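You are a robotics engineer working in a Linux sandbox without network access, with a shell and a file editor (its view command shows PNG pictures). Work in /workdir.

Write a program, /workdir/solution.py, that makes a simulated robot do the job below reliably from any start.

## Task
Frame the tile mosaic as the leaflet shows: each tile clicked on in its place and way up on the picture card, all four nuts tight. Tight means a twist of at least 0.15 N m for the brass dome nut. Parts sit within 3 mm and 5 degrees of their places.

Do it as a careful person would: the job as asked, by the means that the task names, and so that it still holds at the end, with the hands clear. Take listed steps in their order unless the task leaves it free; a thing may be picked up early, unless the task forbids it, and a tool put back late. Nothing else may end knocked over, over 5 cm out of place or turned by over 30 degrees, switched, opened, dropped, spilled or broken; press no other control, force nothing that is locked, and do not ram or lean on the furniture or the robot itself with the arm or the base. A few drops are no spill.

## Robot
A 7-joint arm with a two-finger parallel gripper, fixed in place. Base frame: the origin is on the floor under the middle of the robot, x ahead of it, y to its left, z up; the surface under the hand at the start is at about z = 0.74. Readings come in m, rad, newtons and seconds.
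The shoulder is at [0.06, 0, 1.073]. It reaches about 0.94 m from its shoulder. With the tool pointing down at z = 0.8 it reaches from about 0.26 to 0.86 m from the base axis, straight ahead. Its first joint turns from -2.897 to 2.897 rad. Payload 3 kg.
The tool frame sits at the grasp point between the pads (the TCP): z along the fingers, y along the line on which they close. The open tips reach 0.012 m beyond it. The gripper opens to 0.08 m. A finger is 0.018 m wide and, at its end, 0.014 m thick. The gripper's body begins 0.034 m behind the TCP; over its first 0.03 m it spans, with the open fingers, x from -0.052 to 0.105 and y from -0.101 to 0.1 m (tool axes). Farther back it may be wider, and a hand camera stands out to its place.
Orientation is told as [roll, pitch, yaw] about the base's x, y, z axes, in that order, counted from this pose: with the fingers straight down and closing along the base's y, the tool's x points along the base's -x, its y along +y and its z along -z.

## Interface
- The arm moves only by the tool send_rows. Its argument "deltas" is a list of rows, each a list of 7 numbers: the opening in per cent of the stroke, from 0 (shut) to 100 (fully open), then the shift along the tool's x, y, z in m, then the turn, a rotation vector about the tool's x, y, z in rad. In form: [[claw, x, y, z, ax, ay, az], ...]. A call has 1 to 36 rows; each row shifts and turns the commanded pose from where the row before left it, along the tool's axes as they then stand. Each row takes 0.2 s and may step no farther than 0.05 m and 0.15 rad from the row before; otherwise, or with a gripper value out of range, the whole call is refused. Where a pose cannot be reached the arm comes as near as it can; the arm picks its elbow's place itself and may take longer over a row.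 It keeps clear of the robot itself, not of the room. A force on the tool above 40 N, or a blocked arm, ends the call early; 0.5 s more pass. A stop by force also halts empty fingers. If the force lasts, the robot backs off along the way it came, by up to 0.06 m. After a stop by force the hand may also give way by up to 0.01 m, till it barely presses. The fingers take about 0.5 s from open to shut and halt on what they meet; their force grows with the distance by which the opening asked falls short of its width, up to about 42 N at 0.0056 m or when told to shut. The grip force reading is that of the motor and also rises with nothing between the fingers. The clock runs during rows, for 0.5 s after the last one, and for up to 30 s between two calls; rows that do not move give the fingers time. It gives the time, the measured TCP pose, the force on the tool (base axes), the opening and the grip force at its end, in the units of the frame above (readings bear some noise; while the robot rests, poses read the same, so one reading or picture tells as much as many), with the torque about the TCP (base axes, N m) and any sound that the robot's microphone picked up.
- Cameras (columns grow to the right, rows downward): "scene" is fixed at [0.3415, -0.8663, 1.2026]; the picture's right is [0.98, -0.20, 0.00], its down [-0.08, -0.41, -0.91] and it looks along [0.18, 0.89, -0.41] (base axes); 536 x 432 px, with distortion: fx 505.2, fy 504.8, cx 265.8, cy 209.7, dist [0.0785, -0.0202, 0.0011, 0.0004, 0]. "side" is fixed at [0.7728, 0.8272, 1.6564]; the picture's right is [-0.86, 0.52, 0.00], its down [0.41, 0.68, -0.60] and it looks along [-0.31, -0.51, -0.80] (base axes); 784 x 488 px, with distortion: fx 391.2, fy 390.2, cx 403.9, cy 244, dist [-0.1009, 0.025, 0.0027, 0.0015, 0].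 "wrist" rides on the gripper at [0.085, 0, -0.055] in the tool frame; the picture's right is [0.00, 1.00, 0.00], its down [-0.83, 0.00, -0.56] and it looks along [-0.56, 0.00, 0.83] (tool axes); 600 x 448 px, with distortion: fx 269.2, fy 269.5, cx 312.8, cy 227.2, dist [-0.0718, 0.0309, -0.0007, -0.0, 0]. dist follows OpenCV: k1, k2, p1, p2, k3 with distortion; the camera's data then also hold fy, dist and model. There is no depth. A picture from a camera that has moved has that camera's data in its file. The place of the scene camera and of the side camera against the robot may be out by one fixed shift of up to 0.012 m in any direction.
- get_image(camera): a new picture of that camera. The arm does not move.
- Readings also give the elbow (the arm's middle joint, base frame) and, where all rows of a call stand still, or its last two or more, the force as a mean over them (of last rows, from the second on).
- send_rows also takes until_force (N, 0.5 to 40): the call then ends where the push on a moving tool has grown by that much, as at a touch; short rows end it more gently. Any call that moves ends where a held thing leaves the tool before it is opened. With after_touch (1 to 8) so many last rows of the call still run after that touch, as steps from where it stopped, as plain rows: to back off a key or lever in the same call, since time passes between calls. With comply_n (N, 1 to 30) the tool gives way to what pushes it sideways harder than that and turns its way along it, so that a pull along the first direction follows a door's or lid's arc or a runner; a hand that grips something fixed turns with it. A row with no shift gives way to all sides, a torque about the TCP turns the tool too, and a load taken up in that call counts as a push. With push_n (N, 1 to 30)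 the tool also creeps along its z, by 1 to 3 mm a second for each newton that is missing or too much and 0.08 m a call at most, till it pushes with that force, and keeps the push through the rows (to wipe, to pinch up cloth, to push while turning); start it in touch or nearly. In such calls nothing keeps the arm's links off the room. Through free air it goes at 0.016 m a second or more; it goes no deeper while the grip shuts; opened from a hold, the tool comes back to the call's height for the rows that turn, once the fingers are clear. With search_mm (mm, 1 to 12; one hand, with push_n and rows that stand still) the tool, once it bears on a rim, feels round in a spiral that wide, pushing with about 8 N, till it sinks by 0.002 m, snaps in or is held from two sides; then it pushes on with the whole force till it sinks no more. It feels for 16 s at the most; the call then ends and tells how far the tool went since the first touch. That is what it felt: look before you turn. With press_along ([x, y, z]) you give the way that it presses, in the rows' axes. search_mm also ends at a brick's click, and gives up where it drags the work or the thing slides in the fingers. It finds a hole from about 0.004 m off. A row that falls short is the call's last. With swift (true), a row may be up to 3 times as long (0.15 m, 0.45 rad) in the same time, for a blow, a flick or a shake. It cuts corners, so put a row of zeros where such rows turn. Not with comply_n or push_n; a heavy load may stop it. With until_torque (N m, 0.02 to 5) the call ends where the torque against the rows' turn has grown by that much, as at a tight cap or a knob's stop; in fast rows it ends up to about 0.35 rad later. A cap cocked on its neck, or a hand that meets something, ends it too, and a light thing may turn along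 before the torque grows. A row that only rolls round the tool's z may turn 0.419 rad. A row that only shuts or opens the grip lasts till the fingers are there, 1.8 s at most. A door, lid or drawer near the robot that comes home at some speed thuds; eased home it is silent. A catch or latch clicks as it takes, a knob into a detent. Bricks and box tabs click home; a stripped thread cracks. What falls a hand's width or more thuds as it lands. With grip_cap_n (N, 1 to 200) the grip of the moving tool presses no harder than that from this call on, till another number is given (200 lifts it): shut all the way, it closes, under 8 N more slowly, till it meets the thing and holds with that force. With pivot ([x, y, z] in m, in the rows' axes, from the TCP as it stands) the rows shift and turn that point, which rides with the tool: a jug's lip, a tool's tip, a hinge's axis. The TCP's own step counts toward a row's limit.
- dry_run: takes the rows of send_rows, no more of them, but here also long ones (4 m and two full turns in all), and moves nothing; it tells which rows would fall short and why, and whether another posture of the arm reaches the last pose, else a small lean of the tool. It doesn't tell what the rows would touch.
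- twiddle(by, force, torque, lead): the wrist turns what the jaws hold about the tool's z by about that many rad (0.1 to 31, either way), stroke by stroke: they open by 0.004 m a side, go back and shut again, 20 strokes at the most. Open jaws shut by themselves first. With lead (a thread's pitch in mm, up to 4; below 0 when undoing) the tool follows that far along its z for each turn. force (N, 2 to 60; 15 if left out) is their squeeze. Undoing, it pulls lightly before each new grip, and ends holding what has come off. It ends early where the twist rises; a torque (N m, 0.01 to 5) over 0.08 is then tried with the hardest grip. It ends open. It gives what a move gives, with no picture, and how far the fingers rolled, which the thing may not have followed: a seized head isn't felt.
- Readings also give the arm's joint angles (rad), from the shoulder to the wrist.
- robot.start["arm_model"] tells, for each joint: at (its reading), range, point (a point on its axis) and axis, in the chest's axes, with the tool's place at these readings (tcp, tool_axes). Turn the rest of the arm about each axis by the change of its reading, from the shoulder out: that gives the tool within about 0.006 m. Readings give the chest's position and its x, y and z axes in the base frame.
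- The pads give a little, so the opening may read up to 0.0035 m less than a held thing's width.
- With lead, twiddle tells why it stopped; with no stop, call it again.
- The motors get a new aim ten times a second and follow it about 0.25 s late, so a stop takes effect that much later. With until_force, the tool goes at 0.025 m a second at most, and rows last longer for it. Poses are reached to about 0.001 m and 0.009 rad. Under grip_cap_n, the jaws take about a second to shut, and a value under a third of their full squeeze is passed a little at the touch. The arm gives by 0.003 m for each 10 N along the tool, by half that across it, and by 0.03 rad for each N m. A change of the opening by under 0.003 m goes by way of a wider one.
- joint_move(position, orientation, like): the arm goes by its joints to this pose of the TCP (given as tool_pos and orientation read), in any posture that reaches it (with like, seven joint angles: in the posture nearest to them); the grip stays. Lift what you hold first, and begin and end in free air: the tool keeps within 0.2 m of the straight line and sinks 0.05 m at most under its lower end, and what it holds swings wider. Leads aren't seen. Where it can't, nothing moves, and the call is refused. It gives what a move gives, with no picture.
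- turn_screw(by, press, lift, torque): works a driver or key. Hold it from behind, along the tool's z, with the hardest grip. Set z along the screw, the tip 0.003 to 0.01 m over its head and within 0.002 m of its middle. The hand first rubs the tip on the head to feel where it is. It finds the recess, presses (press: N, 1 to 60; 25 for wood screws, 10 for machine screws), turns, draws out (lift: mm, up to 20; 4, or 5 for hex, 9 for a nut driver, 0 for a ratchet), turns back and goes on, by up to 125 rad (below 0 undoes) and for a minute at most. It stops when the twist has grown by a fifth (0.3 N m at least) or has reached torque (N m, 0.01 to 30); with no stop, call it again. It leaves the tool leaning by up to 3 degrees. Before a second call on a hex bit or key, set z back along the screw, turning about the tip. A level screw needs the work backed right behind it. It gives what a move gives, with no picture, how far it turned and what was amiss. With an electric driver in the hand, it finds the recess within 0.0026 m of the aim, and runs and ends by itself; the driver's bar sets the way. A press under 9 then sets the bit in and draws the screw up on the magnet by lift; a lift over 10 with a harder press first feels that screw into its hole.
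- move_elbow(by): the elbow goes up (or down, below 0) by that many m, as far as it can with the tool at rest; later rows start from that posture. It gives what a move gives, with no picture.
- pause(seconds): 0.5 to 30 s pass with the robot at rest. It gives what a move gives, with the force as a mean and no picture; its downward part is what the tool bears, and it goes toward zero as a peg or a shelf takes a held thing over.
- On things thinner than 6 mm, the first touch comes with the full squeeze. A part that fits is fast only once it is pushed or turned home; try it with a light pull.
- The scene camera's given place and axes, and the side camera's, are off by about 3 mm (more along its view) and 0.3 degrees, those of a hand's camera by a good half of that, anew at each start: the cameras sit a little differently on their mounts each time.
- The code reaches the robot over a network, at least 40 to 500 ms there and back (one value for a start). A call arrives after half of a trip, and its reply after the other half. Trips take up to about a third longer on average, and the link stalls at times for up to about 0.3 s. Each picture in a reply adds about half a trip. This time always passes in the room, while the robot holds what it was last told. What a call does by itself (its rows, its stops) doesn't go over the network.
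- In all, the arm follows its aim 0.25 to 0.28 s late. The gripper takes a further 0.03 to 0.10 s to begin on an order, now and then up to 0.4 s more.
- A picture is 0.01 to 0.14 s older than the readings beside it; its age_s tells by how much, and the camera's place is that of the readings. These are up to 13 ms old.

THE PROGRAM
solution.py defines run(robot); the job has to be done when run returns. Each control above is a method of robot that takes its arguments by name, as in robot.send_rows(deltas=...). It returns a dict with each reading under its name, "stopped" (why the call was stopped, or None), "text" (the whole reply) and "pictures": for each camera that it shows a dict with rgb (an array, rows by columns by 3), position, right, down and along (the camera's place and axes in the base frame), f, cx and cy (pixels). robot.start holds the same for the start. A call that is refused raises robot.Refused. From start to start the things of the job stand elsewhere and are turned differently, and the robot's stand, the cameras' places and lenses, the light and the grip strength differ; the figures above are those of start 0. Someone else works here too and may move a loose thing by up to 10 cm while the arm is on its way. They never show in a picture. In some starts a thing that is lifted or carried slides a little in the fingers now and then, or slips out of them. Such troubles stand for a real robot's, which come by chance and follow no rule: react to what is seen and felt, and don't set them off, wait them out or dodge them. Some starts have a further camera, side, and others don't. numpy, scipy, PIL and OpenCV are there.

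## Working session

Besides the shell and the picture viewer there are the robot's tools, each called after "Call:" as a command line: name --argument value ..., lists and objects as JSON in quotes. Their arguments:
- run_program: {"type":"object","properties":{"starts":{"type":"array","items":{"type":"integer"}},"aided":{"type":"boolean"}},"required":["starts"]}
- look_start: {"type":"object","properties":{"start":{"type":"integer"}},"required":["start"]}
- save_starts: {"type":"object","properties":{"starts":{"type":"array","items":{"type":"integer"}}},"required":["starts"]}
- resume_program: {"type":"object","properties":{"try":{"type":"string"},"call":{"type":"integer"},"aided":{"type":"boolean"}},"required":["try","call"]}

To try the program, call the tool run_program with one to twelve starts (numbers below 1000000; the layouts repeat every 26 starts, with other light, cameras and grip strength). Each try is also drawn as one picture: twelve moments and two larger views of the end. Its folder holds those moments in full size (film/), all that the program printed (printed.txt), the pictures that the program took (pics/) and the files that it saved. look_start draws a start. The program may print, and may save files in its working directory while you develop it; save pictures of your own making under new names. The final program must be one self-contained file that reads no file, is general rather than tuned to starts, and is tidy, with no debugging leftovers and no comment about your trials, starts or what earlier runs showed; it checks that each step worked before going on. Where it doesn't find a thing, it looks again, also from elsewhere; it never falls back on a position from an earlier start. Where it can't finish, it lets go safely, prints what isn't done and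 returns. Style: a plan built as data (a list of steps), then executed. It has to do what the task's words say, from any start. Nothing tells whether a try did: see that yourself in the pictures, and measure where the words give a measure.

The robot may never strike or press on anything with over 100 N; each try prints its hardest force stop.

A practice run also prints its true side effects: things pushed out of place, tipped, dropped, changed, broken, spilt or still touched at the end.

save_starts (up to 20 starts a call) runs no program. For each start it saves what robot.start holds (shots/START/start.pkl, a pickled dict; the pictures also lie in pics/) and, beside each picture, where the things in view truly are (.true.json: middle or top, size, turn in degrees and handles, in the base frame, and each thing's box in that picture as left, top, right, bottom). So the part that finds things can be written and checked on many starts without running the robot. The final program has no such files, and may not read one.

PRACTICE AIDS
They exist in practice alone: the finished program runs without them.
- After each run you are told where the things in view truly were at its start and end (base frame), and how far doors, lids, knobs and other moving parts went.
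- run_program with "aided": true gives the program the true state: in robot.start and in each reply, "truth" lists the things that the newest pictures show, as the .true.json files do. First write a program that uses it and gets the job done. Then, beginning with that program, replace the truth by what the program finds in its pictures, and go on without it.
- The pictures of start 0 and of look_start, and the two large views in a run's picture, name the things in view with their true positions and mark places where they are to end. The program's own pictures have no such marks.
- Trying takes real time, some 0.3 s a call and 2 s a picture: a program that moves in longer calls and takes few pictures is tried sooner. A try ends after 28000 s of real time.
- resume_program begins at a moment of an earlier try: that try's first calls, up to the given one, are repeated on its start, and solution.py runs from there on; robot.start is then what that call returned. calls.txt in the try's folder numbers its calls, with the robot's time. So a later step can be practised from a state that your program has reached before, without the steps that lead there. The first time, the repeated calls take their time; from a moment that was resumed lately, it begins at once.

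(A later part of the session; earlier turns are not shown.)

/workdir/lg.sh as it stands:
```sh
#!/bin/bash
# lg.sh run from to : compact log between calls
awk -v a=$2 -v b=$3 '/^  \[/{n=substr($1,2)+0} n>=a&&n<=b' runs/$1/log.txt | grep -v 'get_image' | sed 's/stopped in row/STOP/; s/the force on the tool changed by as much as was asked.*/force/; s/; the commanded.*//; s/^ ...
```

Call:
resume_program --try "048_start248" --call 280

```text
start 248: the program ran to its end; ended at 799 s after 123 calls; force stops 0; side effects: none; picture: runs/049_start248/film.png
truly, at the start (base frame, m): long frame rail middle [0.36, 0.198, 0.75], turned -95.0 degrees; short frame rail middle [0.561, 0.405, 0.75], turned -2.0 degrees; long frame rail middle [0.43, 0.154, 0.75], turned -89.0 degrees; short frame rail middle [0.462, -0.094, 0.75], turned 177.0 degrees; brass dome nut middle [0.356, 0.47, 0.747], turned -1.0 degrees; brass dome nut middle [0.539, 0.548, 0.747], turned 157.0 degrees; brass dome nut middle [0.448, -0.27, 0.747], turned -40.0 degrees; brass dome nut middle [0.356, -0.149, 0.747], turned 36.0 degrees; red poured tile middle [0.628, -0.374, 0.746], turned -72.0 degrees; orange poured tile middle [0.605, 0.521, 0.746], turned 138.0 degrees; yellow poured tile middle [0.594, -0.241, 0.746], turned -79.0 degrees; green poured tile middle [0.414, 0.437, 0.746], turned -96.0 degrees; teal poured tile middle [0.641, 0.641, 0.746], turned 94.0 degrees; purple poured tile middle [0.699, -0.164, 0.746], turned 87.0 degrees; pink poured tile middle [0.358, 0.559, 0.746], turned -41.0 degrees; white poured tile middle [0.381, -0.253, 0.746], turned 114.0 degrees
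truly, at the end (base frame, m): long frame rail middle [0.661, 0.149, 0.762], turned -90.0 degrees; short frame rail middle [0.575, 0.334, 0.762], turned 0.0 degrees; long frame rail middle [0.49, 0.149, 0.762], turned -90.0 degrees; short frame rail middle [0.575, -0.035, 0.762], turned -180.0 degrees; brass dome nut middle [0.356, 0.47, 0.747], turned -1.0 degrees; brass dome nut middle [0.539, 0.548, 0.747], turned 157.0 degrees; brass dome nut middle [0.448, -0.27, 0.747], turned -40.0 degrees; brass dome nut middle [0.356, -0.149, 0.747], turned 36.0 degrees; red poured tile middle [0.609, 0.281, 0.764], turned -91.0 degrees; orange poured tile middle [0.609, 0.215, 0.764], turned -90.0 degrees; yellow poured tile middle [0.609, 0.149, 0.764], turned -90.0 degrees; green poured tile middle [0.609, 0.083, 0.764], turned -89.0 degrees; teal poured tile middle [0.609, 0.017, 0.764], turned -90.0 degrees; purple poured tile middle [0.543, 0.281, 0.764], turned -90.0 degrees; pink poured tile middle [0.543, 0.215, 0.764], turned -90.0 degrees; white poured tile middle [0.543, 0.149, 0.764], turned -90.0 degrees
"lay the left rail": the short rail is not down on its seat.
The mosaic is framed.
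```

```bash
cd /workdir; ./lg.sh 049_start248 10 125 165 | grep -E "^(left|STEP|Trouble|proud|release|stray|held|confirm)|push_n|until_force"
```

```text
held short rail [0.049  0.1502 0.5993] [-0.0005 -8.3048  0.8555] 0.86 0.86
[17] until_force=6 n=21 claw=0.0 sum=[-0.2 -0.1 24.5] | t 570.0 [0.5755 0.3342 0.7843] [0.005 0.005 3.135] F [0.3 0.1 0.3] M [-0.01 0.02 -0.02] w 0.0209 STOP 18: for
left align [0.356  0.3239 5.451 ]
[18] until_force=6 n=8 claw=0.0 sum=[-0.  -0.   8.5] | t 571.2 [0.5755 0.3343 0.7843] [0.005 0.005 3.135] F [0.3 0.7 0.2] M [0.01 -0.05 0.01] w 0.0209 STOP 4: force
left lower [0.356  0.4239 5.451 ]
[19] push_n=5 n=32 claw=0.0 sum=[0. 0. 0.] | t 578.2 [0.5737 0.3354 0.7844] [0.005 0.009 3.137] F [0.4 1.8 4.7] M [0.02 -0.02 0.03] w 0.0209  
[20] until_force=3 n=4 claw=0.0 sum=[-0. -0.  4.] | t 579.2 [0.5738 0.3347 0.7841] [0.007 0.007 3.136] F [0.1 0.7 0.5] M [0.04 -0.07 0.0] w 0.0209 STOP 2: force
left feel [-1.344   0.8239  5.251 ]
[21] push_n=5 n=32 claw=0.0 sum=[0. 0. 0.] | t 586.2 [0.5742 0.3354 0.7844] [0.005 0.009 3.136] F [-0.8 1.1 7.0] M [-0.01 0.05 -0.04] w 0.0209  
[22] until_force=3 n=4 claw=0.0 sum=[-0. -0.  4.] | t 587.4 [0.5742 0.3337 0.7843] [0.007 0.009 3.136] F [-0.3 -0.6 1.5] M [0.0 -0.09 0.02] w 0.0209 STOP 3: force
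left feel [-0.944  -0.1761  5.451 ]
release 0.0 0.003
confirm the left rail 0.65 [-0.7822 -0.1799  0.3171] [0.329  1.6476 3.2797]
[29] until_force=9 n=19 claw=0.0 sum=[ 0.1  0.  22.3] | t 598.5 [0.5754 0.3352 0.7901] [-0.002 -0.003 3.141] F [0.4 -0.1 1.4] M [0.0 0.04 -0.02] w 0.0002 STOP 12: fo
proud the left rail 6.6
Trouble with "lay the left rail": the short rail is not down on its seat.
STEP lay the left rail 30
stray 0.86 [-184.4042   -1.3169   27.0426] 0.06 False False
[47] until_force=6 n=8 claw=40.0 sum=[ 0.  -0.1 23.6] | t 641.9 [0.5555 0.3339 0.7843] [0.007 -0.002 -0.005] F [0.6 -0.2 0.0] M [0.01 0.0 0.01] w 0.0398  
held short rail [ 0.0282  0.2246 -0.0518] [ 0.0875 -1.0035 -2.4987] 0.89 0.89
[53] until_force=3 n=15 claw=0.0 sum=[ 2.5  0.1 55.9] | t 651.8 [0.5572 0.4092 0.7731] [0.004 -0.048 -0.007] F [1.5 0.3 -0.5] M [-0.05 0.01 0.0] w 0.0212  
[54] until_force=3 n=12 claw=0.0 sum=[ 0.7 -0.1 13.7] | t 654.6 [0.5568 0.4105 0.7653] [0.004 -0.056 -0.007] F [-0.2 -0.3 0.4] M [0.01 0.02 -0.02] w 0.0212 STOP 11: 
release 0.0 0.0
stray 0.89 [-260.935     0.4932   10.1414] 0.01 False True
[71] until_force=6 n=9 claw=40.0 sum=[ 0.1  0.1 24.2] | t 693.7 [0.574 0.4099 0.7636] [-0.004 -0.005 -3.141] F [0.8 0.1 -0.2] M [0.0 0.0 0.02] w 0.0398  
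held short rail [0.3663 0.1484 0.6806] [ 0.0388 -9.1316  5.8096] 0.81 0.81
[78] until_force=6 n=21 claw=0.0 sum=[-0.3  0.1 25. ] | t 705.7 [0.5726 0.3356 0.7812] [-0.002 0.015 -3.134] F [-0.5 -1.1 -0.1] M [-0.02 0.03 0.02] w 0.021 STOP 17: 
left align [0.8468 0.6479 4.9788]
[79] until_force=6 n=7 claw=0.0 sum=[-0.1  0.   8. ] | t 706.7 [0.573 0.3356 0.7813] [0.001 0.007 -3.137] F [-3.2 -2.4 0.2] M [-0.04 -0.11 -0.03] w 0.021 STOP 2: for
left lower [1.2468 0.6479 5.0788]
[80] push_n=5 n=32 claw=0.0 sum=[0. 0. 0.] | t 713.7 [0.5744 0.3356 0.7756] [-0.002 0.0 -3.14] F [0.9 -2.6 2.5] M [0.0 0.17 -0.12] w 0.021  
[81] until_force=3 n=4 claw=0.0 sum=[-0.  0.  4.] | t 714.8 [0.5744 0.3354 0.7752] [-0.002 0.002 -3.137] F [0.0 -1.0 1.5] M [-0.01 0.05 -0.07] w 0.021 STOP 3: force
left feel [ 2.6468  0.4479 -1.0212]
release 0.0085 0.0085
confirm the left rail 0.79 [1.6602 0.3716 0.0634] [-0.6699  5.4179 -5.955 ]
[88] until_force=9 n=18 claw=0.0 sum=[-0.1  0.  20.5] | t 727.3 [0.5756 0.3357 0.784] [0.003 -0.002 3.136] F [-0.3 -1.1 0.5] M [0.02 -0.02 -0.02] w 0.0 STOP 17: forc
proud the left rail 0.5
STEP lay the right rail 89
[100] until_force=6 n=9 claw=40.0 sum=[-0.  -0.  24.2] | t 758.4 [0.463 -0.0955 0.764] [0.0 0.002 3.08] F [0.1 0.3 0.2] M [-0.02 0.02 0.01] w 0.0399  
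held short rail [-0.2676  0.1739  0.2175] [ 0.0596 -4.4438 -1.1674] 0.79 0.79
[110] until_force=6 n=21 claw=0.0 sum=[-0.  -0.  24.7] | t 774.4 [0.5764 -0.0336 0.7808] [0.0 0.005 -3.138] F [0.6 -0.1 0.8] M [-0.03 0.0 0.01] w 0.021 STOP 16: forc
left align [-0.0849  0.0136  4.8339]
[111] until_force=6 n=7 claw=0.0 sum=[-0.  -0.   7.8] | t 775.6 [0.5765 -0.0336 0.7808] [0.0 0.007 -3.138] F [-0.9 -0.1 0.3] M [-0.03 0.02 -0.04] w 0.021 STOP 3: for
left lower [0.0151 0.0136 4.8339]
[112] push_n=5 n=32 claw=0.0 sum=[0. 0. 0.] | t 782.7 [0.5762 -0.0348 0.7755] [-0.002 0.002 -3.14] F [-1.7 -2.3 4.8] M [0.01 0.06 0.05] w 0.021  
[113] until_force=3 n=4 claw=0.0 sum=[-0.  0.  4.] | t 783.6 [0.5764 -0.0349 0.7755] [-0.002 0.002 -3.138] F [0.0 0.4 1.1] M [0.06 -0.01 -0.07] w 0.021 STOP 2: force
left feel [-0.0849 -1.2864 -0.4661]
release 0.007555555555555556 0.0085
confirm the right rail 0.84 [-0.8253 -0.8007 -0.2094] [ 0.5537 -1.0548 -3.0188]
[121] until_force=9 n=18 claw=0.0 sum=[-0.1  0.  20.9] | t 797.0 [0.576 -0.0343 0.7845] [-0.001 0.003 3.136] F [0.1 1.2 1.1] M [-0.01 0.0 -0.01] w 0.0003 STOP 17: fo
proud the right rail 1.0
```

```bash
cd /workdir && cat mk.sh && ls
```

```text
#!/bin/bash
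# builds solution.py (with dev hooks and #DEV lines unless "final")
cd /workdir; cat src/[a-y]_*.py > core.py; grep -v '#DEV$' core.py > final.py
if [ "$1" == final ]; then cp final.py solution.py; else cat core.py src/z_dev.py $1 > solution.py; fi
ba.py
cal.pkl
core.py
core011.py
dbg.py
drops.py
e1.py
e2.py
e3.py
e4.py
e5.py
ed.py
ends.py
ex20.py
ex21.py
ex22.py
ex23.py
ex24.py
ex25.py
ex26.py
ex27.py
ex28.py
ex29.py
ex_head.py
exh.py
final.py
lg.sh
lib.py
mk.sh
montage.py
pic.py
pics
q0.pkl
replay.py
rs.sh
runs
s011.pkl
shots
sm.sh
solution.py
src
src_ctx10a
src_ctx4
src_ctx5
src_ctx6
src_ctx7
src_ctx8
src_ctx9
src_ctx9a
start0
strays.pkl
t1.py
t10.py
t11.py
t12.py
t2.py
t20.py
t21.py
t3.py
t30.py
t31.py
t32.py
t33.py
t34.py
t35.py
t36.py
t4.py
t40.py
t41.py
t42.py
t43.py
t44.py
t45.py
t46.py
t47.py
t48.py
t49.py
t5.py
t50.py
t51.py
t52.py
t53.py
t54.py
t55.py
t6.py
t60.py
t61.py
t62.py
t7.py
t8.py
t9.py
truth.py
v
x1.py
x2.py
x3.py
```

```bash
cd /workdir && wc -l src/* && cat src/h_plan.py
```

```text
   282 src/a_base.py
   217 src/b_view.py
   238 src/c_spot.py
   166 src/d_arm.py
   166 src/e_bench.py
   123 src/e_stray.py
   303 src/f_grasp.py
   527 src/g_job.py
    66 src/h_plan.py
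    62 src/z_dev.py
  2150 total
# ---------------------------------------------------------------- the plan

ATTEMPTS = 9


@dataclass(eq=False)
class Step:
    """One step of the plan: what it does, the method of Job that does it, and the place that it is about, if any."""
    what: str
    action: callable
    place: Place = None


def build_plan():
    """The steps in the leaflet's order."""
    rail_z, nut_z = BOARD_SIZE[2], BOARD_SIZE[2] + RAIL_HEIGHT
    # Every other tile of the bottom row goes first, so that the fingers have room beside as many as may be.
    tiles = [Place(f"tile {cell % 5 + 1} of the {'bottom' if cell > 4 else 'top'} row", TILE,
                   flat_pose(*STUDS[cell], SEAT_HEIGHT), STUD_TOP - SEAT_HEIGHT, cell)
             for cell in (0, 1, 2, 3, 4, 5, 7, 9, 6, 8)]
    # The rails go toward the outer side of their play on the bolts, so that their laps clear each other's shoulders.
    rail_x, rail_y = BOLT_X + 0.0005, BOLT_Y + 0.0005
    rails = [Place(f"the {name} rail", LONG_RAIL, flat_pose(0, y, rail_z), BOLT_TOP - rail_z)
             for name, y in (("top", rail_y), ("bottom", -rail_y))]
    rails += [Place(f"the {name} rail", SHORT_RAIL, flat_pose(x, 0, rail_z, np.pi / 2), BOLT_TOP - rail_z - RAIL_HEIGHT / 2)
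              for name, x in (("left", -rail_x), ("right", rail_x))]
    nuts = [Place(f"the {'top' if y > 0 else 'bottom'} {'right' if x > 0 else 'left'} nut", NUT,
                  flat_pose(x, y, nut_z), BOLT_TOP - nut_z - THREAD_LENGTH) for x, y in BOLTS]
    return [Step("find the board", Job.find_board),
            Step("calibrate the camera", Job.calibrate),
            Step("read the picture card", Job.read_picture_card),
            Step("find the parts", Job.survey),
            *[Step(f"click on {place.name}", Job.put_on, place) for place in tiles],
            Step("look the tiles over", Job.inspect),
            *[Step(f"lay {place.name}", Job.put_on, place) for place in rails],
            *[Step(f"{verb} {place.name}", action, place) for place in nuts
              for verb, action in (("put on", Job.put_on), ("tighten", Job.tighten))],
            *[Step(f"go over {place.name} again", Job.tighten, place) for place in nuts],
            Step("look the mosaic over", Job.inspect)]


def attempt(job, step):
    """Try one step from a clean state; tells whether it got done."""
    try:
        job.recover()
        step.action(job, *([step.place] if step.place else []))
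    except Trouble as trouble:
        print(f"Trouble with \"{step.what}\": {trouble}.")
        return False
    job.done.add(step)
    return True


def execute(job, plan):
    """Always take the first step whose result does not hold, until none is left or one has failed too often."""
    failures = dict.fromkeys(plan, 0)
    while (left := [step for step in plan if step not in job.done]) and failures[left[0]] < ATTEMPTS:
        failures[left[0]] += not attempt(job, left[0])
    for clear_up in (job.recover, job.recover, job.set_down):
        with contextlib.suppress(Trouble):
            clear_up()
    print("Not done: " + "; ".join(step.what for step in left) if left else "The mosaic is framed.")


def run(robot):
    execute(Job(robot), build_plan())
```

```bash
cd /workdir && ./mk.sh final && wc solution.py && cat src/g_job.py | grep -v '#DEV$' | head -290
```

```text
  2074  13105 107261 solution.py
# ---------------------------------------------------------------- the job

SIGHT = unit(np.array([0, -0.15, 1]))       # the camera's ray midway between the picture's top and the fingers
IN_HAND = {TILE: (0.001, 0.0005, 0.001, 0.002, 0.02, 0.003), NUT: (0.001, 0.0005, 0.001, 0, 0, 0),
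           SHORT_RAIL: (0.001, 0.0005, 0.001, 0.002, 0.02, 0.01), LONG_RAIL: (0.001, 0.0005, 0.001, 0.002, 0.02, 0.01)}


class Job:
    """The steps of the plan. Each checks its own result and raises Trouble where that is not as it should be."""

    def __init__(self, robot):
        self.arm, self.eye = Arm(robot), Eye()
        self.bench = None
        self.held = None        # the part in the hand, with its pose in the tool's frame
        self.stray = None       # a part that got away or may lie badly, with the pose at which it was last known
        self.done = set()       # the steps whose result holds

    # ------------------------------------------------------------ getting about and looking

    def travel(self, goal):
        """Go to a pose above the parts."""
        self.arm.unwind()
        self.arm.move(*(best_way(self.bench, self.arm.tool, goal, self.held) if self.bench else [goal]), rest=3)

    def look(self, tool=None):
        if tool is not None:
            self.travel(tool)
        return self.eye.view(self.arm.picture(), self.arm.reading)

    def viewpoint(self, target, distance, yaw, steepest=0.5):
        """The pose from which the camera looks at the target as steeply as reach and room allow, or None."""
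        for lean in np.arange(steepest, -0.7, -0.1):
            turned = hand_pose((0, 0, 0), yaw, lean)
            tool = pose(target - apply(turned @ CAMERA, distance * SIGHT)) @ turned
            if (in_reach(tool, 0.02) and apply(tool, HAND)[:, 2].min() > TABLE_GUESS + 0.12
                    and (not self.bench or self.bench.stand_clearance(apply(tool, HAND)) > 0.03)):
                return tool
        return None

    def looks(self, *aims):
        """A view from each of the viewpoints that can be had, taken only as it is asked for."""
        for aim in aims:
            tool = self.viewpoint(*aim)
            if tool is not None:
                yield self.look(tool)

    def spot_aim(self, x, y, distance, roll=0.0, steepest=0.5, z=0.0):
        """What viewpoint takes, for a point given in the bench's frame."""
        target = apply(self.bench.frame, (x, y, z))
        return target, distance, bearing(target) + roll, steepest

    # ------------------------------------------------------------ getting to know the table

    def find_board(self):
        first = 0.7 * bearing(self.arm.tool[:3, 3])
        aims = [((SHOULDER[0] + r * np.cos(angle), r * np.sin(angle), TABLE_GUESS), 0.49, angle, 0.35)
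                for r in (0.53, 0.68) for angle in (first, 0.7, 0.0, -0.7, -1.4, 1.4)]
        for view in self.looks(*aims):
            board = spot_board(view)
            if board is not None:
                bench = Bench(board)
                if bench.measure_board([view], (0.006, 0.006, 0.006, 0, 0, 0.03), (0.006, 0.004, 0.003, 0.0015, 0.001)) > 0.55:
                    self.bench = Bench(bench.board)
                    return
        raise Trouble("the board is nowhere to be seen")

    def calibrate(self):
        """Find the camera's true mount and the board's pose together, from views all round the board."""
        bench = self.bench
        views = list(self.looks(self.spot_aim(0, -0.02, 0.24, np.pi, 0.35), self.spot_aim(0, -0.02, 0.26, np.pi / 2, 0.1),
                                self.spot_aim(0, -0.02, 0.24, 0, 0.1), self.spot_aim(0, 0, 0.3, 0, -0.4),
                                self.spot_aim(0, -0.02, 0.28, -1.3, -0.3)))

        def fit(board):
            change, support = fit_edges(views, bench.board_edges(),
                                        lambda x, view: inverse(view.tool @ CAMERA @ nudge(x[6:])) @ board @ nudge(x),
                                        [0.004] * 3 + [0.0003, 0.0003, 0.01] + [0.002] * 3 + [0.004] * 3,
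                                        (0.005, 0.003, 0.002, 0.0015, 0.001, 0.001))
            return support, board @ nudge(change), CAMERA @ nudge(change[6:])

        support, board, mount = max((fit(guess) for guess in [bench.board, *map(spot_board, views)] if guess is not None),
                                    key=lambda result: result[0])
        if len(views) < 4 or support < 0.6:
            raise Trouble("the views of the board do not agree")
        self.eye.mount = mount
        self.bench = Bench(board)
        self.bench.map_table(views)

    def read_picture_card(self):
        ahead = yaw_of(self.bench.frame) + np.pi / 2
        aims = [(apply(self.bench.frame, (x, 0.2, 0.09)), distance, ahead, lean)
                for distance, lean in ((0.3, -0.45), (0.36, -0.25)) for x in (0.19, 0.3, 0.05, -0.2)]
        for view in self.looks(*aims):
            cells = read_card(view)
            if cells:
                self.bench.matcher = TileMatcher(cells)
                return
        raise Trouble("the picture card cannot be read")

    def survey(self):
        """Find all loose parts anew; while some are lacking, look from further places."""
        bench = self.bench
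        side = 1 if apply(inverse(bench.frame), self.arm.tool[:3, 3])[0] > 0 else -1
        views = list(self.looks(*(self.spot_aim(side * x, y, 0.45) for x, y in ((0.44, 0), (0, -0.12), (-0.44, 0)))))
        bench.loose = []
        bench.map_table(views)
        bench.take_stock(views)
        further = self.looks(*(self.spot_aim(side * x, y, 0.36, roll, 0.3) for roll in (1.3, -1.3)
                               for x, y in ((-0.42, -0.08), (0, -0.1), (0.42, -0.08))))
        while any(bench.lacking(kind) for kind in KINDS) and (view := next(further, None)):
            bench.take_stock([view])

    def search(self, part, spot, distance):
        """The part as it shows from all round a spot in the bench's frame, or None."""
        bench = self.bench
        aims = [self.spot_aim(*spot, distance, roll, 0.2, 0.02) for roll in (-1.5, 0, 1.5, 3, 0.7, -0.7)]
        views = list(itertools.islice(self.looks(*aims), 4))
        if len(views) < 2:
            return None
        bench.measure_board(views)
        return locate_stray(bench, views, part.moved(pose(apply(bench.frame, (*spot, 0)) - part.middle())))

    def find_again(self, part):
        """Strike a part off the loose ones and look for it, where it was last known and further afield, till it shows plainly."""
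        bench = self.bench
        bench.loose = [other for other in bench.loose if other is not part]
        here, close = bench.spot_of(part), 0.32 if part.kind is LONG_RAIL else 0.24
        afield = sorted(lattice(np.linspace(-0.53, 0.53, 6), [-0.15, 0.05]), key=lambda spot: np.linalg.norm(spot - here))
        sightings = []
        for spot, distance in [(here, close), (here, close + 0.07), *((spot, 0.32) for spot in afield)]:
            found = self.search(part, spot, distance)
            if found and (distance > close or np.linalg.norm(bench.spot_of(found) - spot) > 0.06):
                found = self.search(part, bench.spot_of(found), close) or found
            if found:
                sightings.append(found)
                if found.quality > 0.73:
                    break
        if not sightings:
            bench.doubted.clear()
            raise Trouble(f"the {part.kind.name} is lost")
        return max(sightings, key=lambda found: found.quality)

    def seek_stray(self, place):
        """Look for the stray. It is astray no more if it is in the place or lies flat on the table."""
        bench = self.bench
        found = self.find_again(self.stray)
        seat, flat = bench.seat_under(found, place), bench.lying_flat(found)
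        if seat is not None:
            bench.fitted[place] = Part(found.kind, seat, cell=found.cell)
        else:
            bench.loose.append(flat or found)
        self.stray = None if flat or seat is not None else found

    def doubt(self, part, reason):
        """The part is not as was thought, so all loose parts will be sought anew.

        A stray, a nut, which may lie any way up, and a part that was doubted there before are sought alone, with more care.
        """
        bench = self.bench
        if self.stray or part.kind is NUT or bench.doubts(part):
            self.stray = self.stray or part
        bench.doubted.append(part.middle())
        bench.loose = [other for other in bench.loose if self.stray and other is not part]
        return Trouble(reason)

    def lose(self, place, reason):
        """The part in the place is not as it should be: it is a stray, and the steps for the place are to be done again."""
        self.stray = self.bench.fitted.pop(place).moved(self.bench.board)
        self.done = {step for step in self.done if step.place is not place}
        self.arm.clicks = min(self.arm.clicks, sum(other.kind is TILE for other in self.bench.fitted))
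        return Trouble(reason)

    # ------------------------------------------------------------ taking and laying down

    def hover(self, grasp):
        """Look closely at the part, for it may have been moved, and open the jaws just above it. Returns the tool's goal."""
        arm, bench, part = self.arm, self.bench, grasp.part
        others = [other for other in bench.parts() if other is not part and apart(other.pose, part.pose) < 0.3]
        views = []
        arm.claw = 100.0
        if part.kind in RAILS:
            across = min((yaw_of(part.pose) + side * np.pi / 2 for side in (1, -1)),
                         key=lambda yaw: abs(wrap(yaw - bearing(part.middle()))))
            views += self.looks((part.middle(), 0.07 + part.kind.size[0] / 2, across, 0.4))
        views.append(self.look(raised(grasp.tool, HOVER)))
        found = measure_with_care(views, part, others)
        quality = measure(views[-1:], found, LOOSE if self.stray else LYING, others, (0.002, 0.001)).quality
        if quality < (0.72 if part.kind is NUT else 0.5) or (part.kind is TILE and tilt_of(part.pose) < 0.5
                                                             and bench.matcher.contradicts(views[-1], found)):
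            raise self.doubt(part, f"the {part.kind.name} does not lie as it did")
        tool = found.pose @ inverse(part.pose) @ grasp.tool
        part.pose = found.pose
        arm.claw = 100 * grasp.opening / STROKE
        arm.settle(raised(tool, 0.024), within=0.001)
        return tool

    def drag(self, grasp):
        """Press the finger tips on the part and draw it along."""
        arm, part = self.arm, grasp.part
        self.hover(grasp)
        if not arm.sink(0.032, 0.002, 3):
            raise self.doubt(part, f"the fingers do not meet the {part.kind.name}")
        start = arm.tool
        arm.follow([pose(share * grasp.stroke) @ start for share in np.linspace(0, 1, 23)[1:]], push_n=6)
        part.pose = pose((*(arm.tool - start)[:2, 3], 0)) @ part.pose
        arm.follow([raised(arm.tool, 0.02)])    # after a push the first rise falls short
        arm.rise(HOVER - 0.02, 0.02)
        if part is not self.stray:
            found = self.find_again(part)
            self.bench.loose.append(self.bench.lying_flat(found) or found)

    def take(self, grasp):
        """Grip the part and lift it."""
        arm, bench, part = self.arm, self.bench, grasp.part
        tool = self.hover(grasp)
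        bench.misses.append(tool)
        if arm.sink(arm.tool[2, 3] - tool[2, 3], 0.003, 6) and arm.tool[2, 3] > tool[2, 3] + 0.002:
            raise self.doubt(part, f"a finger met something beside the {part.kind.name}")
        arm.grip(GENTLE_GRIP)
        if abs(arm.width - part.kind.size[1] + 0.001) > 0.0035:
            raise self.doubt(part, f"the jaws shut to {arm.width:.3f} m, not on the {part.kind.name}")
        if part.kind in RAILS:
            arm.grip(FULL_GRIP)
        bench.loose.remove(part)
        bench.misses.clear()
        bench.doubted.clear()
        self.held, self.stray, arm.load = gripped(part, arm.tool), None, arm.width
        arm.move(raised(arm.tool, 0.01), raised(arm.tool, CARRY), rest=0, step=0.015)

    def measure_held(self, view):
        """Measure how the part sits in the jaws, for it may have slid; tells whether the view bears that out."""
        kind = self.held.kind
        jaws = pose(self.held.pose[:3, 3])
        solid = Part(kind, np.eye(4)).solid() if kind in RAILS else ()

        def fit(start, reaches):
            def placed(change):
                return jaws @ start @ nudge(change) @ inverse(jaws) @ self.held.pose
            change, support = fit_edges([view], kind.edges, lambda x, view: inverse(self.eye.mount) @ placed(x),
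                                        IN_HAND[kind], reaches, solid)
            return Part(kind, placed(change), support, self.held.cell)

        best = fit(np.eye(4), (0.001, 0.0007, 0.0005))
        if best.quality < 0.8:
            slid = max((fit(pose((x, 0, z), (0, tip, 0)), (0.003, 0.002, 0.001, 0.0005))
                        for x, z, tip in lattice([0, -0.004, 0.004], [0, 0.004], [0] if kind is NUT else [0, -0.12, 0.12])),
                       key=lambda part: part.quality)
            best = slid if slid.quality > best.quality + 0.25 else best
        if best.quality > 0.45:
            self.held = best
        return best.quality > 0.45

    def let_go(self, wider=RELEASE, play=0.0):
        """Open the jaws and draw them up.

        Beside a tile a finger has no room to open. The part is then raised, by no more than the play that it has on its
        stud or bolts, and let slide down.
        """
        arm = self.arm
        lift = release_height(self.bench.solid(), arm.tool, arm.width + wider, play)
        if lift:
            arm.rise(min(lift + 0.003, play), 0.004)
        self.held = arm.load = None
        arm.set_jaws(arm.width + (LEAST_OPENING if lift is None else wider))
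        arm.move(raised(arm.tool, 0.016), raised(arm.tool, HOVER), rest=3, step=0.01)

    def set_down(self, depth=0.15):
        """Lower what is held until it touches, by the depth at most, and let go of it."""
        if self.held:
            self.arm.sink(depth, 0.0012, 3)
            self.stray = self.held.moved(self.arm.tool)
            self.let_go(0.03)

    def lay_aside(self):
        """Set the held part down on a free place, turned as far toward the right way up as the hand can."""
        arm, bench = self.arm, self.bench
        table = bench.frame[2, 3]
        tool = spot_to_lay(bench, self.held, arm.tool)
        if tool is None:
            raise Trouble(f"there is no room to lay the {self.held.kind.name} down")
        known = self.measure_held(self.look(raised(tool, CARRY)))
        laid = self.held.moved(tool)
        gap = 0.006 + max(0, table - laid.corners()[:, 2].min())
        if arm.sink(CARRY - gap, 0.004, 3) and known and arm.tool[2, 3] > tool[2, 3] + gap + 0.002:
            bench.table[bench.cells(laid.middle() + lattice(span(0.03, 0.001), span(0.03, 0.001), [0]))] = False
            raise Trouble(f"something lies where the {laid.kind.name} was to be laid")
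        self.set_down(arm.tool[2, 3] - tool[2, 3] + (0.008 if laid.corners()[:, 2].min() < table + 0.004 else 0))

    # ------------------------------------------------------------ fitting
```

```bash
cd /workdir && cat src/g_job.py | grep -v '#DEV$' | tail -n +291
```

```text
    def choose_grasp(self, place):
        """The next move toward filling the place: to fit a part if that can be done, else to roll, fetch or drag one."""
        bench = self.bench
        if not self.stray and not any(place.takes(part) for part in bench.loose):
            self.survey()
        parts = [self.stray] if self.stray else [part for part in bench.loose if place.takes(part)]
        if not parts:
            self.stray = Part(place.kind, bench.board @ place.seat, cell=place.cell)
            raise Trouble(f"no {place.kind.name} for it lies on the table")
        options = ([grasp for part in parts if not self.stray and (grasp := grasp_to_fit(bench, part, place, self.arm.tool))]
                   or [grasp for part in parts if part.kind in RAILS and (grasp := way_to_roll(bench, part))]
                   or [grasp for part in parts if (grasp := grasp_to_fetch(bench, part))]
                   or [grasp for part in parts if (grasp := way_to_drag(bench, part) or way_to_draw_near(bench, part))])
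        if not options:
            bench.misses.clear()
            raise self.doubt(parts[0], f"the {place.kind.name} cannot be gripped where it lies")
        grasp = min(options, key=lambda grasp: grasp.cost + apart(grasp.part.pose, bench.board @ place.seat))
        return grasp

    def line_up(self, seat):
        """Look at the held part and the board; returns the pose of the tool that puts the part in its seat."""
        bench, name = self.bench, self.held.kind.name
        view = self.look()
        if not self.measure_held(view):
            raise Trouble(f"the {name} does not show in the jaws as it should")
        bench.measure_board([view], held=self.held.moved(view.tool))
        goal = bench.board @ seat @ inverse(self.held.pose)
        if np.abs(hand_angles(goal)[1:]).max() > 0.12:
            raise Trouble(f"the {name} has turned in the jaws")
        return goal

    def ease_in(self, seat):
        """Work the held short rail off the long rails' shoulders: bear down and outward on it and slide it to and fro."""
        arm = self.arm
        shifts = [(np.sign(seat[0, 3]) * min(0.0025, 0.008 * np.sin(phase)), 0.003 * np.sin(4 * phase), 0)
                  for phase in np.linspace(0, np.pi, 33)[1:]]
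        arm.follow([pose(self.bench.board[:3, :3] @ shift) @ arm.tool for shift in shifts], push_n=5)
        arm.sink(0.004, 0.0012, 3)

    def set_on(self, seat, lead):
        """Carry the held part over the seat and lower it; where it sticks, look and feel. Returns its play for let_go.

        A tile beside which the fingers have no room to open is not yet pushed home.
        """
        arm, kind = self.arm, self.held.kind
        self.travel(raised(self.bench.board @ seat @ inverse(self.held.pose), CARRY - seat[2, 3]))
        goal, clicks = self.line_up(seat), arm.clicks
        short = lead / 2 if kind is TILE and release_height(self.bench.solid(), goal, arm.width + RELEASE, lead) else 0
        for count, action in enumerate(("align", "lower", "look", "feel", "feel", "look", "align", "feel", "feel")):
            if action == "look":
                if arm.tool[2, 3] < goal[2, 3] + lead - 0.004:
                    continue    # it is on its bolts already
                goal = self.line_up(seat)
            if action == "align" or (action == "look" and apart(arm.tool, goal) > 0.0025):
                if arm.tool[2, 3] < goal[2, 3] + lead + 0.002:
                    arm.rise(goal[2, 3] + lead + 0.003 - arm.tool[2, 3])
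                arm.settle(raised(goal, lead + 0.003))
            if action == "feel" and kind is SHORT_RAIL and arm.tool[2, 3] < goal[2, 3] + RAIL_HEIGHT / 2 + 0.001:
                self.ease_in(seat)
            elif action == "feel" and arm.tool[2, 3] < goal[2, 3] + lead + 0.001:
                arm.follow([], rest=3, push_n=6, search_mm=4)
            elif action != "look":
                arm.sink(arm.tool[2, 3] - goal[2, 3] + (-short or 0.003), 0.0012, 6)
            left = arm.tool[2, 3] - goal[2, 3]
            if kind is TILE and arm.clicks > clicks:
                return 0.0
            if kind is NUT:
                down = left < (0.0008 if count < 3 else 0.0018) and apart(arm.tool, goal) < 0.004
            elif kind is TILE:
                down = left < (short + 0.001 if short else 0.0018)
            else:
                down = left < (0.0018 if count < 4 else 0.007)      # it may have slid in the jaws; its seat is felt later
            if down:
                # A short rail that is raised out of the laps may come down on a long rail's shoulder.
                return RAIL_HEIGHT / 2 - 0.0015 - max(left, 0) if kind is SHORT_RAIL else lead - left - 0.0004
        raise Trouble(f"the {kind.name} does not go down into its place")

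    def sits_right(self, place, views):
        """Whether one of the views shows the part that is noted for the place, sitting there the right way up."""
        bench = self.bench
        others = [part.moved(bench.board) for other, part in bench.fitted.items() if other is not place]
        part = bench.fitted[place].moved(bench.board)
        for view in views:
            found = measure([view], part, (0.001, 0.001, 0.001, 0.01, 0.01, 0.01), others, (0.002, 0.0015, 0.001))
            miss = inverse(part.pose) @ found.pose
            if (found.quality > (0.6 if part.kind is NUT else 0.5)
                    and np.linalg.norm(miss[:3, 3]) < 0.003 and np.linalg.norm(turn_of(miss)) < 0.06
                    and not (part.kind is TILE and bench.matcher.contradicts(view, found))):
                return True
        return False

    def views_of(self, point):
        """Views of a point on the board, the first from where the hand is; each measures the board anew."""
        x, y, z = point
        for view in itertools.chain([self.look()], self.looks(*(self.spot_aim(x, y, 0.2, roll, 0.2, z) for roll in (0, 1.5, 3)))):
            self.bench.measure_board([view])
            yield view

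    def confirm(self, place):
        """Make sure that the part which is noted for the place shows in its seat."""
        if not self.sits_right(place, self.views_of(self.bench.fitted[place].pose[:3, 3])):
            raise self.lose(place, f"the {place.kind.name} does not sit right")

    def press_home(self, place):
        """Press on the part in the place with the finger tips and feel that it is down, which a picture may not show."""
        arm, bench = self.arm, self.bench
        touch = easiest_press(bench, apply(bench.board @ place.seat, (0, 0, place.kind.size[2] + TIP)), arm.tool)
        arm.claw = 0.0
        self.travel(raised(touch, 0.035))
        arm.settle(raised(touch, 0.015), within=0.002)
        arm.sink(arm.tool[2, 3] - touch[2, 3] + 0.007, 0.0012, 9)
        proud = arm.tool[2, 3] - touch[2, 3]
        arm.rise(0.035, 0.02)
        if abs(proud) > 0.003:
            raise self.lose(place, f"the {place.kind.name} is not down on its seat")

    def put_on(self, place):
        """Bring a part, by way of other spots if need be, and leave it in its place."""
        for _ in range(8):
            if self.stray:
                self.seek_stray(place)
            if place in self.bench.fitted:
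                self.press_tiles()
                self.confirm(place)
                if place.kind in RAILS:
                    self.press_home(place)
                return
            grasp = self.choose_grasp(place)
            if grasp.stroke is not None:
                self.drag(grasp)
                continue
            self.take(grasp)
            if grasp.seat is None:
                self.lay_aside()
            else:
                self.let_go(play=self.set_on(grasp.seat, place.lead))
                self.bench.fitted[place] = Part(place.kind, grasp.seat, cell=place.cell)
        raise Trouble(f"the {place.kind.name} does not come to lie so that it can be fitted")

    def press_tiles(self):
        """While a tile has not clicked or has sprung off, press on the tiles, the nearest first."""
        arm, bench = self.arm, self.bench
        tiles = [place for place in bench.fitted if place.kind is TILE]
        for place in sorted(tiles, key=lambda place: apart(bench.board @ place.seat, arm.tool)):
            if arm.clicks < len(tiles):
                self.press_home(place)
        arm.clicks = len(tiles)

    def turn_nut(self, place, axis, grip, torque, most, pace):
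        """Screw the nut on stroke by stroke, by so many radians at most; tells whether the twist rose to the torque."""
        arm = self.arm
        low, high = widest_stroke(self.bench, axis)
        while most > 0:
            arm.roll(roll_of(arm.tool) - high, 0.4)
            arm.settle(hand_pose(axis, bearing(axis) + high), within=0.001)
            arm.grip(GENTLE_GRIP)
            if abs(arm.width - NUT.size[1]) > 0.003:
                raise self.lose(place, "the jaws do not find the nut on its bolt")
            if grip != GENTLE_GRIP:
                arm.grip(grip)
            stroke = min(high - low, most)
            stopped = arm.roll(stroke, pace, until_torque=torque)
            arm.set_jaws(NUT.size[1] + 0.008)
            most -= stroke
            if stopped and "torque" in stopped:
                return True
        return False

    def draw_tight(self, place, axis):
        """Run the nut down with a gentle grip and tighten it with the hardest; tells whether it then withstands a slow pull."""
        def pull(torque, most, pace=0.15):
            return self.turn_nut(place, axis, FULL_GRIP, torque, most, pace)

        self.turn_nut(place, axis, GENTLE_GRIP, 0.1, 48, pace=0.3)
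        if not all(pull(0.2, 3) for _ in range(2)):
            return False
        # Jaws that slide round the nut in a slow pull take it further in a brisk one.
        if not pull(0.3, 1.5):
            pull(0.3, 6, pace=0.41)
        return pull(0.2, 3)

    def tighten(self, place):
        """Tighten the nut that sits on its bolt, and make sure that it is down on the rails."""
        arm, bench = self.arm, self.bench
        grip = apply(place.seat, (0, 0, TIP + 0.003))
        axis = apply(bench.board, grip)
        yaw = bearing(axis) + np.clip(roll_of(arm.tool), *widest_stroke(bench, axis))
        arm.claw = 100 * (NUT.size[1] + 0.008) / STROKE
        bench.measure_board([self.look(raised(hand_pose(axis, yaw), HOVER))])
        axis = apply(bench.board, grip)
        arm.settle(raised(hand_pose(axis, yaw), 0.024), within=0.001)
        if arm.sink(arm.tool[2, 3] - axis[2], 0.003, 6) and arm.tool[2, 3] > axis[2] + 0.003:
            raise self.lose(place, "a finger met the nut")
        tight = any(self.draw_tight(place, axis) for _ in range(3))
        arm.move(raised(arm.tool, HOVER), rest=3, step=0.02)
        bench.fitted[place].pose = place.seat
        self.confirm(place)
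        if not tight:
            raise Trouble("the nut does not come tight")
        self.press_home(place)

    def inspect(self):
        """Draw the hand back and look over all that is on the board."""
        bench = self.bench
        self.press_tiles()
        views = list(self.looks(*(self.spot_aim(x, -0.02, 0.28, 0, 0.2) for x in (-0.1, 0.1))))
        bench.measure_board(views)
        for place in list(bench.fitted):
            if not self.sits_right(place, views):
                self.confirm(place)

    def recover(self):
        """Come back to a state from which any step can begin: the hand empty and above the parts."""
        arm = self.arm
        if self.held and not arm.load:
            self.stray, self.held = self.held.moved(arm.tool), None
        if not self.held and arm.claw == 0:
            arm.set_jaws(arm.width + 0.006)
        if self.bench and arm.tool[2, 3] < self.bench.frame[2, 3] + HOVER:
            arm.rise(self.bench.frame[2, 3] + HOVER + 0.012 - arm.tool[2, 3])
        if self.held:
            self.lay_aside()
        arm.claw = 100.0
```

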